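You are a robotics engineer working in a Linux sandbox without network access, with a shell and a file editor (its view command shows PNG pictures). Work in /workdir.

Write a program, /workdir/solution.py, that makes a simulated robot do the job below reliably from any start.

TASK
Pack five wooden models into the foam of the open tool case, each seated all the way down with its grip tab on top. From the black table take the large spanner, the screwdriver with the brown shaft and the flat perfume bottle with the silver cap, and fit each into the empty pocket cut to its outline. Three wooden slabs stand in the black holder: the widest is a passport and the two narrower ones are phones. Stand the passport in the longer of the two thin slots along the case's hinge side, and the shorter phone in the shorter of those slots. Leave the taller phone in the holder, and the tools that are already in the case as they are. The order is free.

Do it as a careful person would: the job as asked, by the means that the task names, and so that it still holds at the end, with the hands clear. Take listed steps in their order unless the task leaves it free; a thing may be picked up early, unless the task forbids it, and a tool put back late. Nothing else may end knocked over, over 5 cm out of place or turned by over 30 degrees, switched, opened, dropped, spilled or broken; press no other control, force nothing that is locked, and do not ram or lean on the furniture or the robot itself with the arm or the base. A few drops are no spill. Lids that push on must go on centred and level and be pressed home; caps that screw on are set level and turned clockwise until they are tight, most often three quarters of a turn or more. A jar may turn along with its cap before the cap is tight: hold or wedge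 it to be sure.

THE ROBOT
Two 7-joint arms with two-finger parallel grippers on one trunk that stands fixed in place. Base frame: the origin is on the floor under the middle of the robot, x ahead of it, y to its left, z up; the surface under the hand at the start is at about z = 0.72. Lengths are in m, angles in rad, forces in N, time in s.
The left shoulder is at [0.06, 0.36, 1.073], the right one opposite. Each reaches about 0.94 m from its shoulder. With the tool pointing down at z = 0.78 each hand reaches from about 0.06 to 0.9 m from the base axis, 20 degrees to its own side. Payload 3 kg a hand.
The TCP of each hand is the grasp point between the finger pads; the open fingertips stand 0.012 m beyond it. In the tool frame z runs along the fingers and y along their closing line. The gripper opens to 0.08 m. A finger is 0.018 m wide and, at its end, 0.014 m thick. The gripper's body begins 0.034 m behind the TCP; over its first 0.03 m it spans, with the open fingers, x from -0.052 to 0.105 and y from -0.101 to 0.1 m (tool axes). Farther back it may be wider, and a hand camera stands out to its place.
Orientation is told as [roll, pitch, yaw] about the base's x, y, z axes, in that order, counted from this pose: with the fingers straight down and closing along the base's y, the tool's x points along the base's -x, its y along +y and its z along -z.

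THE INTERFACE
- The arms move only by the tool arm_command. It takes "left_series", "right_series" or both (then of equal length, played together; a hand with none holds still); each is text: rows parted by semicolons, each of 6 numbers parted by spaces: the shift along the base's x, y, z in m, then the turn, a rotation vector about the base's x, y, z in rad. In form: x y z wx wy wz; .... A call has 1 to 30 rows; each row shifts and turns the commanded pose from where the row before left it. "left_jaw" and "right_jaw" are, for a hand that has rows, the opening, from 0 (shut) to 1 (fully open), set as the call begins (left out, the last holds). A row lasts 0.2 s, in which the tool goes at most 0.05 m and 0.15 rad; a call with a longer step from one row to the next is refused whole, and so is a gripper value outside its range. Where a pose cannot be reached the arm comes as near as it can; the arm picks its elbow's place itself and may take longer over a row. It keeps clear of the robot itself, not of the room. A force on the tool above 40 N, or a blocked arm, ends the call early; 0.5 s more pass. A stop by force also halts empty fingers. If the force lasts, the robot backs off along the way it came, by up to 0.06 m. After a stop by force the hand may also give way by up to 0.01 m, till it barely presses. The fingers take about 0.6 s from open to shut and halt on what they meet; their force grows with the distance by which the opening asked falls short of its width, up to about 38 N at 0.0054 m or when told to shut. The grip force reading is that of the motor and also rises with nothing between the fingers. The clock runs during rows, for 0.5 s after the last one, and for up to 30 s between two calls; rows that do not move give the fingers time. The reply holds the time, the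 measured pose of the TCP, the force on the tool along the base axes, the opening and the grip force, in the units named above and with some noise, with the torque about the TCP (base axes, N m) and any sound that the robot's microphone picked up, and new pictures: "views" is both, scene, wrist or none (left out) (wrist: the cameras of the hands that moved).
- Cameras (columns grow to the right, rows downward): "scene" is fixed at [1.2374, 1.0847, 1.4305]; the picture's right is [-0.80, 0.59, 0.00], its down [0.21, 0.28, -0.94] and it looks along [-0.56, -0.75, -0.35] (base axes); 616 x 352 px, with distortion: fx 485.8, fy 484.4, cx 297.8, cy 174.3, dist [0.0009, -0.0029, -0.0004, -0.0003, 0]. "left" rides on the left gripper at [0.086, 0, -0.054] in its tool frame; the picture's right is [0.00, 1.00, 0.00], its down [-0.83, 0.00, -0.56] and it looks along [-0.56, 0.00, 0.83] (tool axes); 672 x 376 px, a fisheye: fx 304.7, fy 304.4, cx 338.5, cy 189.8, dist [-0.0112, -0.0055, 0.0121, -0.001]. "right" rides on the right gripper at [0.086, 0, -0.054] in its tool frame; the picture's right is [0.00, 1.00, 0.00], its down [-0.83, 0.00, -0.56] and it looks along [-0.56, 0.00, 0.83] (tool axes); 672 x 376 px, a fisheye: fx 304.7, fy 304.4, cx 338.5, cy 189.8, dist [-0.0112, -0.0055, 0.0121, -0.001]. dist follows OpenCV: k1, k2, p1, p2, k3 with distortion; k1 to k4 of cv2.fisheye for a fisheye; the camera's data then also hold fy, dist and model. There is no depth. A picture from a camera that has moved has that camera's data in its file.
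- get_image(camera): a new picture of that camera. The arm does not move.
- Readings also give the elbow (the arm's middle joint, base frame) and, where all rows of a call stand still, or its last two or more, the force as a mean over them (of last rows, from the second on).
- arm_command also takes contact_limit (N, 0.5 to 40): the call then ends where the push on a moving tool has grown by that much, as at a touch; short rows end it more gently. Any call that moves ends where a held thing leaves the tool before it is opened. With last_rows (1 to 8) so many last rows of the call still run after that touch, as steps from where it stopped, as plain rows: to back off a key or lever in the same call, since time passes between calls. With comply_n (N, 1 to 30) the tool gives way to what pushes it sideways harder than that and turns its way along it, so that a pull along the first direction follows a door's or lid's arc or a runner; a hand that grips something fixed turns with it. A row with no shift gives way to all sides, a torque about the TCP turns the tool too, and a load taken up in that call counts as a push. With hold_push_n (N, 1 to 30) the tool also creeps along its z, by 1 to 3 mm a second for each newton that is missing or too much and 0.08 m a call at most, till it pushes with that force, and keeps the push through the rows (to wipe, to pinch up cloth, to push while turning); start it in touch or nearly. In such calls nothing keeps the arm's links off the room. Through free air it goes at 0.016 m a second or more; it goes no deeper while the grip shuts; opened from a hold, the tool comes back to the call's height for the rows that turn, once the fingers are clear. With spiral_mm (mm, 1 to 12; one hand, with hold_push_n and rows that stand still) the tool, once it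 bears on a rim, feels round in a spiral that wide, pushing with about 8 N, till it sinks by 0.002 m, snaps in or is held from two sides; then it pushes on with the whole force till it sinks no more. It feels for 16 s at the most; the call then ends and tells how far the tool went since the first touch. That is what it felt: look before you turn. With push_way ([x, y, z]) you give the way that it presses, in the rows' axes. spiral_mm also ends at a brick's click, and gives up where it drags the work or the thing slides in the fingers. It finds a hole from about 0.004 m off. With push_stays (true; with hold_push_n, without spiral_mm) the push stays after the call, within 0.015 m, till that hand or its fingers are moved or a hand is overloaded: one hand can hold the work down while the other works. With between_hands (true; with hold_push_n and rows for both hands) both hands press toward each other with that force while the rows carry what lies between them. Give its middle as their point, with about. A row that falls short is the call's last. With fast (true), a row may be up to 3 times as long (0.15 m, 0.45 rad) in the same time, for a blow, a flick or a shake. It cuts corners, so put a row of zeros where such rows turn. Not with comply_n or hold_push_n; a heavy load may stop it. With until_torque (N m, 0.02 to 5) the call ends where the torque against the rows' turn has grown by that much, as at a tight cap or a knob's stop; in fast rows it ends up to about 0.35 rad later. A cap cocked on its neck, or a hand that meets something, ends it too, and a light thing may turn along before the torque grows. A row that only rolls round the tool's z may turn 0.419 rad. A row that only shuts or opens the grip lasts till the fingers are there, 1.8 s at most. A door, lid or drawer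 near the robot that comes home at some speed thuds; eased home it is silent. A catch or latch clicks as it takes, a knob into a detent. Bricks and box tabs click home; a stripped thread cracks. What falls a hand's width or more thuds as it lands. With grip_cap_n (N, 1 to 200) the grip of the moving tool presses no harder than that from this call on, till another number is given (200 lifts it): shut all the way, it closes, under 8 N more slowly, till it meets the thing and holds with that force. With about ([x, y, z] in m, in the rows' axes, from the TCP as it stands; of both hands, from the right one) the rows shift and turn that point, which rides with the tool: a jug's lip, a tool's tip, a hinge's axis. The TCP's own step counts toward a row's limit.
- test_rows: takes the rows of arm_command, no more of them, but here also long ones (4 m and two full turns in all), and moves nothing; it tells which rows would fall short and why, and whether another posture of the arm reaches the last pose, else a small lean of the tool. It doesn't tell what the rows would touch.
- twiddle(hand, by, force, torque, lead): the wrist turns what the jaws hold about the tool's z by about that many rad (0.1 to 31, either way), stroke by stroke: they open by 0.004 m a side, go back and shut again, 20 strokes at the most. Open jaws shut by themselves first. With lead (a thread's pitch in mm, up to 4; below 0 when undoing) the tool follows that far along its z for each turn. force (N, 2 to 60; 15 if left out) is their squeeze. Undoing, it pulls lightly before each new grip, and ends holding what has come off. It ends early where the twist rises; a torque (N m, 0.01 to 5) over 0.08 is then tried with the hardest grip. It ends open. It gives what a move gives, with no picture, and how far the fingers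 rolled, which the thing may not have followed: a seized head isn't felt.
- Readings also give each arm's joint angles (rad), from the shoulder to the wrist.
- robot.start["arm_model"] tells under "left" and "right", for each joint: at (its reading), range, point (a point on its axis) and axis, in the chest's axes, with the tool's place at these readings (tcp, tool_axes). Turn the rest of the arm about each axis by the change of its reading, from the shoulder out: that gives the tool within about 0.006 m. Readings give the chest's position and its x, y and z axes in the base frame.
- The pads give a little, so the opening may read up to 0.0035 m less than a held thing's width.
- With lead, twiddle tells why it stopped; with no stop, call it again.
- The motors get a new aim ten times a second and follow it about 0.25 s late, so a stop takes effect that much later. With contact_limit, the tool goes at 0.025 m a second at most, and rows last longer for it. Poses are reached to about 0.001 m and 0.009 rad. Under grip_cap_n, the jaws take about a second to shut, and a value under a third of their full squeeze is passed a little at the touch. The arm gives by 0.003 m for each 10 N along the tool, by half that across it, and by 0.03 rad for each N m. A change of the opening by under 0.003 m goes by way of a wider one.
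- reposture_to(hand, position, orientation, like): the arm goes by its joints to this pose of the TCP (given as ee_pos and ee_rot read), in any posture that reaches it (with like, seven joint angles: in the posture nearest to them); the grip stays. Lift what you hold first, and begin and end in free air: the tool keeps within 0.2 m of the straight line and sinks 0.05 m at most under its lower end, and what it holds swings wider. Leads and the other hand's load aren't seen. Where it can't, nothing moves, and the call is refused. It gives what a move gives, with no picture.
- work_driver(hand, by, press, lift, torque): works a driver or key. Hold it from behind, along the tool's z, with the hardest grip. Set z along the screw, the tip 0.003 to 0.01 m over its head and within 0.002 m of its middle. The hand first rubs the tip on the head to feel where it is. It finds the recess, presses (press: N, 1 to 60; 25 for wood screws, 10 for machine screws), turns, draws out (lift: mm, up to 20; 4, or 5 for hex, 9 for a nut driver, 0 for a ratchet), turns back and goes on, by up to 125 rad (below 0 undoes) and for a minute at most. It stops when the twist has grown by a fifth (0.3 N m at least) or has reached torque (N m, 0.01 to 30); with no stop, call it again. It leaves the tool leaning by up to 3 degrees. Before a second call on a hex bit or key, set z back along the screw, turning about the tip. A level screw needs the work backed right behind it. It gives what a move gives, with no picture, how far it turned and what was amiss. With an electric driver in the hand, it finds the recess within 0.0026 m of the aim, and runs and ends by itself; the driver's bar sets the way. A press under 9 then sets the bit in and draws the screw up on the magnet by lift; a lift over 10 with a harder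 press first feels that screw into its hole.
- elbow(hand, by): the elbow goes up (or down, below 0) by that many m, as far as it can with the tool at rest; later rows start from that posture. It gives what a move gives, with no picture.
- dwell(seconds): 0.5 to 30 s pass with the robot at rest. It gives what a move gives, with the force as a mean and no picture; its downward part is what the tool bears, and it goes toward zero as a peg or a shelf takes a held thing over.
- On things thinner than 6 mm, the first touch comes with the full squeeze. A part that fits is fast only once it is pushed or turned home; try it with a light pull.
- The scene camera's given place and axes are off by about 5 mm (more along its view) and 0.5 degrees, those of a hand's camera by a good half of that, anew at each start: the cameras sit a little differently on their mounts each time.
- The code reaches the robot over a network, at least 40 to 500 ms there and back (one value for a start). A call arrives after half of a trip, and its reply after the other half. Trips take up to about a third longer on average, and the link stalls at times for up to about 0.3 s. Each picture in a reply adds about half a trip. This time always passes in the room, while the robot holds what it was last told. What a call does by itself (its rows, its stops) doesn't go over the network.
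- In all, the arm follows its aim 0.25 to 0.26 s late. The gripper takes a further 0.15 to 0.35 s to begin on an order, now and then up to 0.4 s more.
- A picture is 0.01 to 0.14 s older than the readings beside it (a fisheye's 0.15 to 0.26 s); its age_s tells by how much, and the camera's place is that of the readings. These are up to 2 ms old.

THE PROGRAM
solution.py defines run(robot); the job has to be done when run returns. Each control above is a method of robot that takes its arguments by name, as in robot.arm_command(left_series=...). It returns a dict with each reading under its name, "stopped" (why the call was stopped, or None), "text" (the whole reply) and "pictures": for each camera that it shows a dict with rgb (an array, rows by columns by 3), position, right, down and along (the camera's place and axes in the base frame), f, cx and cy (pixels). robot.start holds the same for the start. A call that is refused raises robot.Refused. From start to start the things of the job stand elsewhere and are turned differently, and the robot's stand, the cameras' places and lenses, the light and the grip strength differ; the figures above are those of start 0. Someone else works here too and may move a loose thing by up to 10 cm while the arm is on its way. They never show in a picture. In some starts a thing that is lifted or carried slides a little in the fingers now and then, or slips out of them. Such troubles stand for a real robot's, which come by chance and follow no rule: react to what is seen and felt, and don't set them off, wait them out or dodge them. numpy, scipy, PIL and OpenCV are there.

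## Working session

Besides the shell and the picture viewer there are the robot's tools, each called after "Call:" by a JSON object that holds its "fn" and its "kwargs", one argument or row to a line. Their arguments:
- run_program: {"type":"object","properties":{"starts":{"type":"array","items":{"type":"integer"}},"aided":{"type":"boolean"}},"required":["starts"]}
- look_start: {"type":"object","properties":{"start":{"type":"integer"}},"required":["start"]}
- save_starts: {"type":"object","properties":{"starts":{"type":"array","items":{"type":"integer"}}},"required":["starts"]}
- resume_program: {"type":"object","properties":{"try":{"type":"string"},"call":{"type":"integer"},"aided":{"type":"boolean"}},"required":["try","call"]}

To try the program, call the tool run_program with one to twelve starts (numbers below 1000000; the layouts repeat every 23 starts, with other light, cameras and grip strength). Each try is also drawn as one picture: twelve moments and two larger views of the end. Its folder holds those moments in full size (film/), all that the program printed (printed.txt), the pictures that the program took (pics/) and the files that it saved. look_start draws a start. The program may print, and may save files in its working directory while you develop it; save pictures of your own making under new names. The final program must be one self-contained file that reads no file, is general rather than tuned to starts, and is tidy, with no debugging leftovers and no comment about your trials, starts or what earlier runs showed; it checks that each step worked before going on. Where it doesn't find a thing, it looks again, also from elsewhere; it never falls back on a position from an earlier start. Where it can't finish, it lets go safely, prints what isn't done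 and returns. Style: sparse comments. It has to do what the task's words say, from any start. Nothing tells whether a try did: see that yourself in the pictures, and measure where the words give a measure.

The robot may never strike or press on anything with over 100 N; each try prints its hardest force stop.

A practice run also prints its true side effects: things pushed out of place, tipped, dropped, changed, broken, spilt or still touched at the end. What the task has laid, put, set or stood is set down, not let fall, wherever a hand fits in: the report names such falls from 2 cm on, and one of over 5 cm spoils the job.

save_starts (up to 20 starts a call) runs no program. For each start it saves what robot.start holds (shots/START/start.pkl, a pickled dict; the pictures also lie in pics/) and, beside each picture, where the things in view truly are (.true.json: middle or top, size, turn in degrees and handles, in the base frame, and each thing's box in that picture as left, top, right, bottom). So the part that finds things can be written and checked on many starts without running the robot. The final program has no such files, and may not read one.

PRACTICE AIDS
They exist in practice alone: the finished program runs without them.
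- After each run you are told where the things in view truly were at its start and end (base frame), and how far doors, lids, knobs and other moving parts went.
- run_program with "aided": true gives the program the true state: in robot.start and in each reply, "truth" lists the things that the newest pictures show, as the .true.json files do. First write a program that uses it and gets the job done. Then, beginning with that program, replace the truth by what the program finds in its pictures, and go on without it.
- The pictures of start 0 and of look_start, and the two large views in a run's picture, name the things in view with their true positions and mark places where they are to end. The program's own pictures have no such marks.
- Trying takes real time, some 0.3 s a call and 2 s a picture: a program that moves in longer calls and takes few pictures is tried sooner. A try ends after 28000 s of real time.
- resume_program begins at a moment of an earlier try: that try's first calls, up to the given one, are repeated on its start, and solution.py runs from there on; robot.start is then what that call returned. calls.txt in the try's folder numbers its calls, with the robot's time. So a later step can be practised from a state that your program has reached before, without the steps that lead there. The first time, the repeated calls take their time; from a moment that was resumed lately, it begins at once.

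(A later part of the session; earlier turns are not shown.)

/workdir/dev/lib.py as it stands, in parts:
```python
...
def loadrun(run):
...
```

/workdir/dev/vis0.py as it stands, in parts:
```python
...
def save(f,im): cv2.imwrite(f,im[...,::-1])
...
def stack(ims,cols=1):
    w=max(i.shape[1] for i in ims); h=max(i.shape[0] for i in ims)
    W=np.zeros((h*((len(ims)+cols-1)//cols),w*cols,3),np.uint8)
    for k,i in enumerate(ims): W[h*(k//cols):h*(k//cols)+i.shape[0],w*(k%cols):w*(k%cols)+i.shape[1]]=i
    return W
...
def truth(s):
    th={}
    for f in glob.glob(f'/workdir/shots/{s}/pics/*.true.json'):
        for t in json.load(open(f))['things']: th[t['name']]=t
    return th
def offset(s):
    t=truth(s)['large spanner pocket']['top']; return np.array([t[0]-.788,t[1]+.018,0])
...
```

```bash
cd /workdir && cat dev/lib.py dev/plan_test.py dev/aid.py dev/t18.py dev/t19.py; ls runs; ls runs/007_start2 | head -20
```

```text
import glob,pickle,json,time,sys
for f in sorted(glob.glob('/workdir/src/*.py')): exec(compile(open(f).read(),f,'exec'))
np.set_printoptions(suppress=True,linewidth=170,precision=2)
sys.path.insert(0,'/workdir/dev')
from vis0 import stack,save,truth,offset
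def toolpose(r,h):
    T=pose(r[h+'_ee_pos']); T[:3,:3]=Rotation.from_euler('xyz',r[h+'_ee_rot']).as_matrix()@np.diag([-1.,1,-1]); return T
def loadviews(run):
    cams={h:Camera() for h in('left','right')}; out=[]
    for r in pickle.load(open(run+'/log.pkl','rb')):
        for h in r['pictures']:
            if h!='scene':
                v=View(r['pictures'][h],toolpose(r,h),r[h+'_width'],cams[h]); v.h=h; out.append(v)
    return cams,out
def draw(v,shape,T,k=2,screens=Boxes(),reach=2,im=None):
    if im is None: im=cv2.resize(v.picture['rgb'],None,fx=k,fy=k,interpolation=cv2.INTER_CUBIC)
    i,f,s,p,g=measure_edges(v,shape,T,screens,reach)
    for u,a,b in zip((v.project(p)+.5)*k-.5,f,s):
        cv2.circle(im,tuple(np.round(u*8).astype(int)),6,(0,255,0) if abs(a)<1 and b>1.5 else (255,0,0),-1,cv2.LINE_AA,3)
    return im
def start(s): return pickle.load(open(f'/workdir/shots/{s}/start.pkl','rb'))
def show(T): return '(%.1f %.1f %.1f | %.2f %.2f %.2f)'%(*origin(T)*1e3,*Rotation.from_matrix(T[:3,:3]).as_euler('xyz')/DEG)
def models():
    class R: pass
    r=R(); r.start=start(0); return {m.name:m for m in Job(r).models}
def loadrun(run):
    import re
    run=glob.glob(f'/workdir/runs/{run}*')[0]
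    L=pickle.load(open(run+'/log.pkl','rb')); F=pickle.load(open(run+'/fits.pkl','rb'))
    cams={h:Camera() for h in('left','right')}; cases={}
    for l in open(run+'/printed.txt'):
        m=re.match(r'CAL (\w+) \((.*)\|(.*)\) \[(.*)\] \[(.*)\] (.*)',l)
        if m:
            v=[np.array(x.split(),float) for x in m.groups()[1:]]; c=cams[m[1]]; c.mount=c.mount@pose(v[2]*MM,v[3]*MM); c.blue_gain=v[4][0]; cases[m[1]]=pose(v[0]*MM,v[1]*DEG)
    V={}
    for k,r in enumerate(L):
        for h in r['pictures']:
            if h!='scene': v=V[k,h]=View(r['pictures'][h],toolpose(r,h),r[h+'_width'],cams[h]); v.h=h; v.call=r.get('call',0); v.reply=r
    return cams,cases,V,[(n,[V[i] for i in ids],g,p) for n,ids,g,p in F]
def crop(v,shape,T,k=2,w=500,h=376,**o):
    im=np.pad(draw(v,shape,T,k,**o),((h,h),(w,w),(0,0))); p=v.project(carry(T,shape.edges[:,:3])); p=p[v.shows(carry(T,shape.edges[:,:3]))]
    u=((p.min(0)+p.max(0))/2*k).astype(int)+(w,h); im=np.ascontiguousarray(im[u[1]-h//2:u[1]+h//2,u[0]-w//2:u[0]+w//2]); cv2.putText(im,str(getattr(v,'call','')),(4,16),0,.6,(255,255,0)); return im
from lib import *
import lib
class R: pass
def fake_move(self,poses,step=.03,angle=.12,look=False):
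    way=spread([self.tool,*poses],.02,.08); tr,pl=self.kinematics.follow(self.joints,way[None])
    if pl.min()<0: print('   LIMIT',pl.min())
    self.joints=tr[0,-1]; self.tool=way[-1]
Arm.move=fake_move
Arm.look=lambda s: 1
def setup(s):
    r=R(); r.start=start(s); j=Job(r); th=truth(s); o=offset(s)
    j.case=pose(np.array([.913,-.077,.928])+o); j.wary=False
    for a in j.arms: a.case=j.case
    return j,th,o
def put(j,th,o):
    for m,n in ((j.spanner,'large wooden spanner'),(j.screwdriver,'wooden screwdriver')):
        m.pose=pose((*th[n]['centre'][:2],.72),Z*th[n]['yaw']*DEG)
    j.bottle.pose=pose(np.array([.349,.058,.72])+o,Z*-91.6*DEG)
    for m,p in ((j.passport,(.408,-.113)),(j.phone,(.408,-.256)),(j.tall_phone,(.436,-.256))): m.pose=pose(np.array([*p,.744])+o,Z*90*DEG)
    j.track_holder()
def describe(plan,m):
    z=plan.hold[:3,2]; return '%s %s yaw %.0f tilt %.0f at %s -> %s'%(plan.arm.side,'ENDS' if plan.width>.02 else 'side',(heading(plan.hold[:,1:])/DEG-90)%360,np.arcsin(plan.hold[2,0])/DEG,np.round((origin(plan.hold)-Z*m.height)*1e3),'seat' if np.allclose(origin(plan.target),origin(m.seat)) else 'STAGE '+show(plan.target))
def simulate(j,models,verbose=True):
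    for m in models:
        for k in range(3):
            t=time.time()
            try:
                plan=j.choose(m)
                a=plan.arm; j.make_room(a); j.go_to(a,a.ready)
            except Setback as e: print('  FAIL',m.name,e,round(time.time()-t,1)); break
            a.joints=a.ready_joints; way=j.way_in(a,a.joints,a.tool,m.pose@plan.hold,plan.opening)[0]
            a.opening=plan.opening; a.move([*way[1:],m.pose@plan.hold]); q0=a.joints
            w=j.way_out(a,a.joints,m,m.pose,plan.hold,plan.opening,a.case@plan.target)
            if not w: print('  FAIL way out'); break
            a.move([*w[0],*w[1][1:],a.case@plan.target@plan.hold]); ex=origin(w[0][-1])-origin(m.pose@plan.hold); m.pose=a.case@plan.target; q1=a.joints
            a.move([shifted(a.tool,.045*Z)])
            if verbose: print('  ',m.name[-8:],describe(plan,m),'exit',np.round(ex*1e3),'q3,4: %.2f %.2f'%(q1[2],q1[3]),'%.2f %.2f'%(q0[2],q0[3]),round(time.time()-t,1),flush=True)
            if j.packed(m): break
if __name__=='__main__':
  for s in map(int,sys.argv[1:]):
    j,th,o=setup(s); print('== start',s,o*1e3); t=time.time()
    put(j,th,o); simulate(j,j.to_pack)
# ---- development logging
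import pickle, time, traceback
NAMES={'large spanner':'large wooden spanner','screwdriver':'wooden screwdriver','perfume bottle':'wooden perfume bottle','passport':'wooden passport','short phone':'small wooden phone','tall phone':'large wooden phone'}
def show(T): return '(%.1f %.1f %.1f|%.1f %.1f %.1f)'%(*origin(T)*1e3,*Rotation.from_matrix(T[:3,:3]).as_euler('xyz')/DEG) if T is not None else 'None'
def six(d): return ' '.join('%.1f'%v for v in d*([1e3]*3+[1/DEG]*3))
class Spy:
    def __init__(s,robot): s.r=robot; s.start=robot.start; s.Refused=robot.Refused; s.log=[robot.start]; s.n=0; s.last=robot.start; s.fits=[]; s.times=[]; s.truth={}; s.note(robot.start)
    def note(s,r):
        for x in r.get('truth') or []:
            if isinstance(x,dict) and 'centre' in x: s.truth[x['name']]=(s.n,x)
    def __getattr__(s,name):
        def call(**k):
            t=time.time(); r=getattr(s.r,name)(**k); s.n+=1; s.times.append((time.time()-t,r['clock']-s.last['clock'],len(r.get('pictures') or ()))); s.last=r; s.note(r)
            if r.get('pictures'): s.log.append(r); r['call']=s.n
            if r.get('stopped') and ('contact_limit' not in k or 'left the' in r['stopped']): print('   STOP',s.n,r['stopped'][:90],r['left_ee_pos'],r['right_ee_pos'])
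            if 'sound' in r['text'].lower() or 'heard' in r['text'].lower(): print('   SOUND',s.n,[l[:150] for l in r['text'].split('\n') if 'sound' in l.lower() or 'heard' in l.lower()])
            if name!='arm_command': print('   call',s.n,name)
            return r
        return call
def versus(model,T):
    n,t=SPY.truth.get(NAMES[model.name],(None,None))
    if t is None or T is None: return ''
    return 'true%s-est %s yaw %s tilt %s'%('' if n==SPY.n else '@%d'%n,np.round((np.array(t['centre'])-carry(T,np.array([[0,0,model.height/2]]))[0])*1e3,1),t.get('yaw'),t.get('tilt'))
_refine=Job.refine
def refine(self,model,views,guess,slack=None,**o):
    f=_refine(self,model,views,guess,slack,**o)
    if len(views)==1: print('  fit',SPY.n,model.name[-8:],show(f.pose),'m %.2f n %d'%(f.match,f.count),'moved',six(difference(guess,f.pose)),versus(model,f.pose))
    model.tried=getattr(model,'tried',[])+[round(f.score,2)]
    SPY.fits.append((model.name,[id(v.picture) for v in views],guess,f.pose))
    return f
Job.refine=refine
_rec=Job.recognise
def recognise(self,views,region,height):
    ms=self.missing()
    for m in ms: m.tried=[]
    _rec(self,views,region,height)
    for m in ms: print('FOUND',SPY.n,len(views),round(height,2),m.name[-8:],show(m.pose),m.tried,versus(m,m.pose))
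Job.recognise=recognise
_choose=Job.choose
def choose(self,m):
    t=time.process_time(); p=_choose(self,m)
    print('PLAN',SPY.n,m.name,'%s %s yaw %.0f tilt %.0f'%(p.arm.side,'ENDS' if p.width>.02 else 'side',(heading(p.hold[:,1:])/DEG-90)%360,np.arcsin(p.hold[2,0])/DEG),show(p.target),'t',SPY.last['clock'],'cpu %.0f'%(time.process_time()-t))
    return p
Job.choose=choose
_cal=Job.calibrate
def calibrate(self,arm):
    _cal(self,arm); print('CAL',arm.side,show(arm.case),np.round(origin(inverse(Camera().mount)@arm.camera.mount)*1e3,1),np.round(rotvec(arm.camera.mount)*1e3,1),round(float(arm.camera.blue_gain),3))
Job.calibrate=calibrate
_tc=Job.track_case
def track_case(self,arm,view):
    c=arm.case; _tc(self,arm,view); d=difference(c,arm.case)
    if norm(d[:3])>.001 or norm(d[3:])>.003 or c is arm.case: print('   case',SPY.n,six(d))
Job.track_case=track_case
_open=Arm.open
def open_(self,o):
    _open(self,o)
    if o==0: print('   shut',SPY.n,self.width,self.reply[self.side+'_finger_force'],self.reply[self.side+'_force'])
Arm.open=open_
_feel=Arm.feel
def feel(self,goal,overshoot=0):
    r=_feel(self,goal,overshoot)
    if r or overshoot: print('   feel',SPY.n,r,six(difference(shifted(goal,-overshoot/3*Z),self.tool)),self.reply[self.side+'_force'])
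    return r
Arm.feel=feel
def setback(self,*a): Exception.__init__(self,*a); print('SETBACK',SPY.n,str(a[0])[:100])
Setback.__init__=setback
_run=run
def run(robot):
    global SPY
    spy=SPY=Spy(robot); t=time.process_time(); w=time.time()
    try: _run(spy)
    except Exception: print(traceback.format_exc())
    T=np.array(spy.times); c=np.linalg.lstsq(np.c_[np.ones(len(T)),T[:,1:]],T[:,0],rcond=None)[0]
    print('calls',spy.n,'pictures',len(spy.log),'cpu',round(time.process_time()-t),'clock',spy.last['clock'],'wall',round(time.time()-w),'per call/s/pic',c.round(2))
    ids={id(p):(k,h) for k,r in enumerate(spy.log) for h,p in r['pictures'].items()}
    pickle.dump(spy.log,open('log.pkl','wb')); pickle.dump([(n,[ids[i] for i in v],g,p) for n,v,g,p in spy.fits],open('fits.pkl','wb'))
from lib import *
cams,cases,V,F=loadrun('006')
class R: pass
r=R(); r.start=start(0); j=Job(r); j.case=cases['left']
views=[v for v in V.values() if v.call in (13,15,29,31,33,35)]
_a=Job.at_rest
def a(self,m,v,g,*x):
    f=_a(self,m,v,g,*x); print(m.name,show(f.pose),round(f.match,2),f.count); return f
Job.at_rest=a
x,y,_=origin(j.case); t=time.time()
j.recognise(views,(x - 0.78, x - 0.05, y - 0.45, y + 0.95), TABLE_Z); print(time.time()-t)
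for m in j.models: print('=>',m.name,show(m.pose))
j.track_holder(); print(show(j.holder.frames[0]),j.holder.halves*2e3)
from lib import *
cams,cases,V,F=loadrun(sys.argv[1]); ims=[]
for v in V.values():
    if v.call in map(int,sys.argv[2:]):
        m=np.clip((v.wood / (v.rgb[..., 0] + 40) - 0.09) / 0.07, 0, 1)
        im=v.picture['rgb'].copy(); cv2.putText(im,str(v.call),(4,16),0,.6,(255,255,0))
        ims+=[im,(m[...,None]*[255,255,255]).astype(np.uint8)]
print([(v.call,v.h[0]) for v in V.values()][:30])
save('../pics/m.png',stack(ims,4)[::1,::1])
002_start1
004_start0
005_start3
006_start0
007_start1
007_start2
007_start9
calls.txt
film
film.png
fits.pkl
log.pkl
pics
printed.txt
solution.py
```

View /workdir/runs/007_start9/film.png

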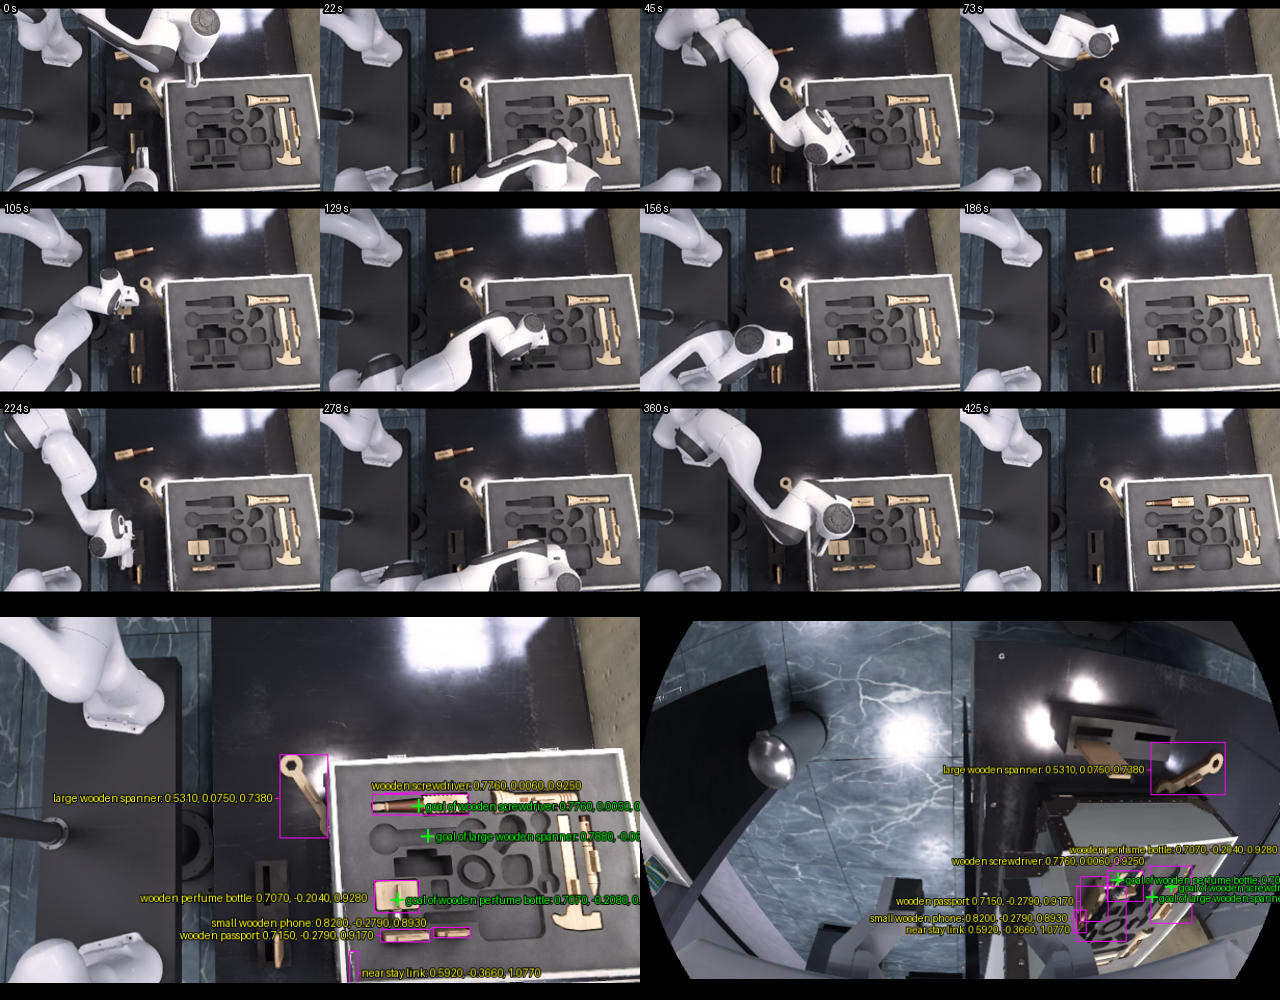

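```bash
cd /workdir && cat > dev/t20.py <<'E'
from lib import *
for s in range(23):
    th=truth(s); o=offset(s)
    print(s,o*1e3,*[(n[-7:],np.round((np.array(th[n]['centre'])-o-[.913,-.077,0])*1e3).astype(int).tolist(),th[n].get('yaw')) for n in ('large wooden spanner','wooden screwdriver') if n in th])
print(json.dumps(truth(9))[:2500])
E
python dev/t20.py
```

```text
0 [0. 0. 0.] ('spanner', [-472, 423, 738], -92.0) ('wdriver', [-595, 330, 746], -70.0)
1 [ -50. -100.    0.] ('spanner', [-436, 185, 738], -90.0) ('wdriver', [-510, 573, 746], -37.0)
2 [0. 0. 0.] ('spanner', [-560, 265, 738], 2.0) ('wdriver', [-548, 527, 746], -127.0)
3 [-50.   0.   0.] ('spanner', [-431, 278, 738], -77.0) ('wdriver', [-567, 306, 746], -84.0)
4 [ -50. -100.    0.] ('spanner', [-394, 89, 738], -93.0) ('wdriver', [-560, 455, 746], 165.0)
5 [  0. -50.   0.] ('spanner', [-479, 261, 738], 13.0) ('wdriver', [-560, 467, 746], 154.0)
6 [  0. -50.   0.] ('spanner', [-610, 372, 738], -81.0) ('wdriver', [-415, 612, 746], 179.0)
7 [   0. -100.    0.] ('spanner', [-467, 373, 738], 120.0) ('wdriver', [-409, 621, 746], 25.0)
8 [ -50. -100.    0.] ('spanner', [-421, 294, 738], -70.0) ('wdriver', [-548, 491, 746], -166.0)
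9 [  0. -50.   0.] ('spanner', [-382, 202, 738], -59.0) ('wdriver', [-490, 463, 746], 10.0)
10 [   0. -100.    0.] ('spanner', [-417, 202, 738], 112.0) ('wdriver', [-542, 469, 746], -13.0)
11 [  50. -100.    0.] ('spanner', [-545, 396, 738], -99.0) ('wdriver', [-385, 410, 746], 62.0)
12 [ -50. -100.    0.] ('spanner', [-385, 256, 738], -130.0) ('wdriver', [-550, 468, 746], 31.0)
13 [ -50. -100.    0.] ('spanner', [-389, 161, 738], 130.0) ('wdriver', [-467, 611, 746], -93.0)
14 [  50. -100.    0.] ('spanner', [-394, 335, 738], -174.0) ('wdriver', [-525, 516, 746], -3.0)
15 [50.  0.  0.] ('spanner', [-580, 336, 738], 79.0) ('wdriver', [-407, 370, 746], 45.0)
16 [ -50. -100.    0.] ('spanner', [-465, 191, 738], 91.0) ('wdriver', [-410, 519, 746], 16.0)
17 [ -50. -100.    0.] ('spanner', [-590, 327, 738], 82.0) ('wdriver', [-413, 518, 746], 56.0)
18 [  0. -50.   0.] ('spanner', [-406, 177, 738], 110.0) ('wdriver', [-463, 390, 746], -170.0)
19 [-50.   0.   0.] ('spanner', [-503, 282, 738], 177.0) ('wdriver', [-385, 387, 746], 14.0)
20 [-50.   0.   0.] ('spanner', [-399, 282, 738], -125.0) ('wdriver', [-390, 561, 746], 46.0)
21 [-50. -50.   0.] ('spanner', [-372, 285, 738], 10.0) ('wdriver', [-394, 500, 746], 60.0)
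22 [  0. -50.   0.] ('spanner', [-423, 208, 738], 82.0) ('wdriver', [-507, 485, 746], 56.0)
{"large wooden spanner": {"name": "large wooden spanner", "centre": [0.531, 0.075, 0.738], "size": [0.261, 0.067, 0.037], "yaw": -59.0, "tilt": 0, "foot_top_z": [0.72, 0.757], "box": [246, -51, 395, 23]}, "large spanner pocket": {"name": "large spanner pocket", "top": [0.788, -0.068, 0.912], "size": [0.268, 0.074], "yaw": 1.0}, "wooden screwdriver": {"name": "wooden screwdriver", "centre": [0.423, 0.336, 0.746], "size": [0.217, 0.041, 0.053], "yaw": 10.0, "tilt": 0, "foot_top_z": [0.72, 0.773], "box": [438, -120, 525, 19]}, "screwdriver pocket": {"name": "screwdriver pocket", "top": [0.776, 0.005, 0.898], "size": [0.223, 0.052], "yaw": 180.0}, "wooden passport": {"name": "wooden passport", "centre": [0.408, -0.162, 0.817], "size": [0.092, 0.012, 0.147], "yaw": -90.0, "tilt": 0, "foot_top_z": [0.744, 0.891], "box": [92, -93, 196, -28]}, "small wooden phone": {"name": "small wooden phone", "centre": [0.408, -0.306, 0.818], "size": [0.072, 0.01, 0.149], "yaw": -90.0, "tilt": 0, "foot_top_z": [0.744, 0.893], "box": [28, -68, 121, 6]}, "wooden perfume bottle": {"name": "wooden perfume bottle", "centre": [0.349, 0.009, 0.744], "size": [0.048, 0.094, 0.083], "yaw": -73.0, "tilt": 90, "foot_top_z": [0.72, 0.768], "box": [245, -131, 306, -72]}, "perfume pocket": {"name": "perfume pocket", "top": [0.707, -0.208, 0.904], "size": [0.097, 0.1], "yaw": -90.0}, "near stay link": {"name": "near stay link", "centre": [0.592, -0.366, 1.077], "handles": [[0.592, -0.329, 1.046]], "moves": "turns", "axis": [1.0, 0.0, 0.0], "pivot": [0.59, -0.31, 1.03], "now": -0.0, "shut_open": [0.0, 178.0], "box": [-3, 108, 13, 120]}, "near stay arm": {"name": "near stay arm", "centre": [0.588, -0.244, 0.982], "moves":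 "turns", "axis": [-1.0, 0.0, 0.0], "pivot": [0.59, -0.177, 0.934], "now": -0.0, "shut_open": [-4.0, 175.0], "box": [-3, 68, 112, 122]}, "large wooden phone": {"name": "large wooden phone", "centre": [0.436, -0.306, 0.832], "size": [0.072, 0.01, 0.177], "yaw": -90.0, "tilt": 0, "foot_top_z": [0.744, 0.921], "box": [19, -57, 123, 25]}, "near case latch": {"name": "near case latch", "centre": [0.733, 0.126, 0.888], "handles": [[0.733, 0.121, 0.861]], "moves": "turns", "axis": [-1.0, 0.0, 0.0], "pivot": [0.733, 0.125, 0.918], "now": 176.0, "shut_open": [0.0, 176.0], "box": [344, 129, 353, 172]}, "slotted holder": {"name": "slotted holder", "centre": [0.42, -0.23, 0.759], "size": [0.259, 0.08, 0.079], "yaw": -90.0, "tilt": 0, "foot_top_z": [0.72, 0.799], "box": [56, -93, 230, 20]}}
```

```bash
cd /workdir && cat > dev/t19.py <<'E'
from lib import *
ims=[]
for run,calls in (('007_start2',(15,17,33,236)),('007_start1',(13,31)),('007_start9',(15,31))):
  cams,cases,V,F=loadrun(run); ids=sorted({v.call for v in V.values()})
  for c in calls:
    v=min(V.values(),key=lambda v:abs(v.call-c))
    r=v.wood / (v.rgb[..., 0] + 40)
    im=v.picture['rgb'].copy(); cv2.putText(im,'%s %d %s g%.2f'%(run,v.call,v.h,v.camera.blue_gain),(4,16),0,.6,(255,255,0))
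    m=cv2.applyColorMap(np.clip(r/.2*255,0,255).astype(np.uint8),cv2.COLORMAP_TURBO)[...,::-1]
    ims+=[im,m]
save('../pics/m.png',cv2.resize(stack(ims,4),None,fx=.7,fy=.7,interpolation=cv2.INTER_AREA))
E
cd dev && python t19.py
```

```text
(no output)
```

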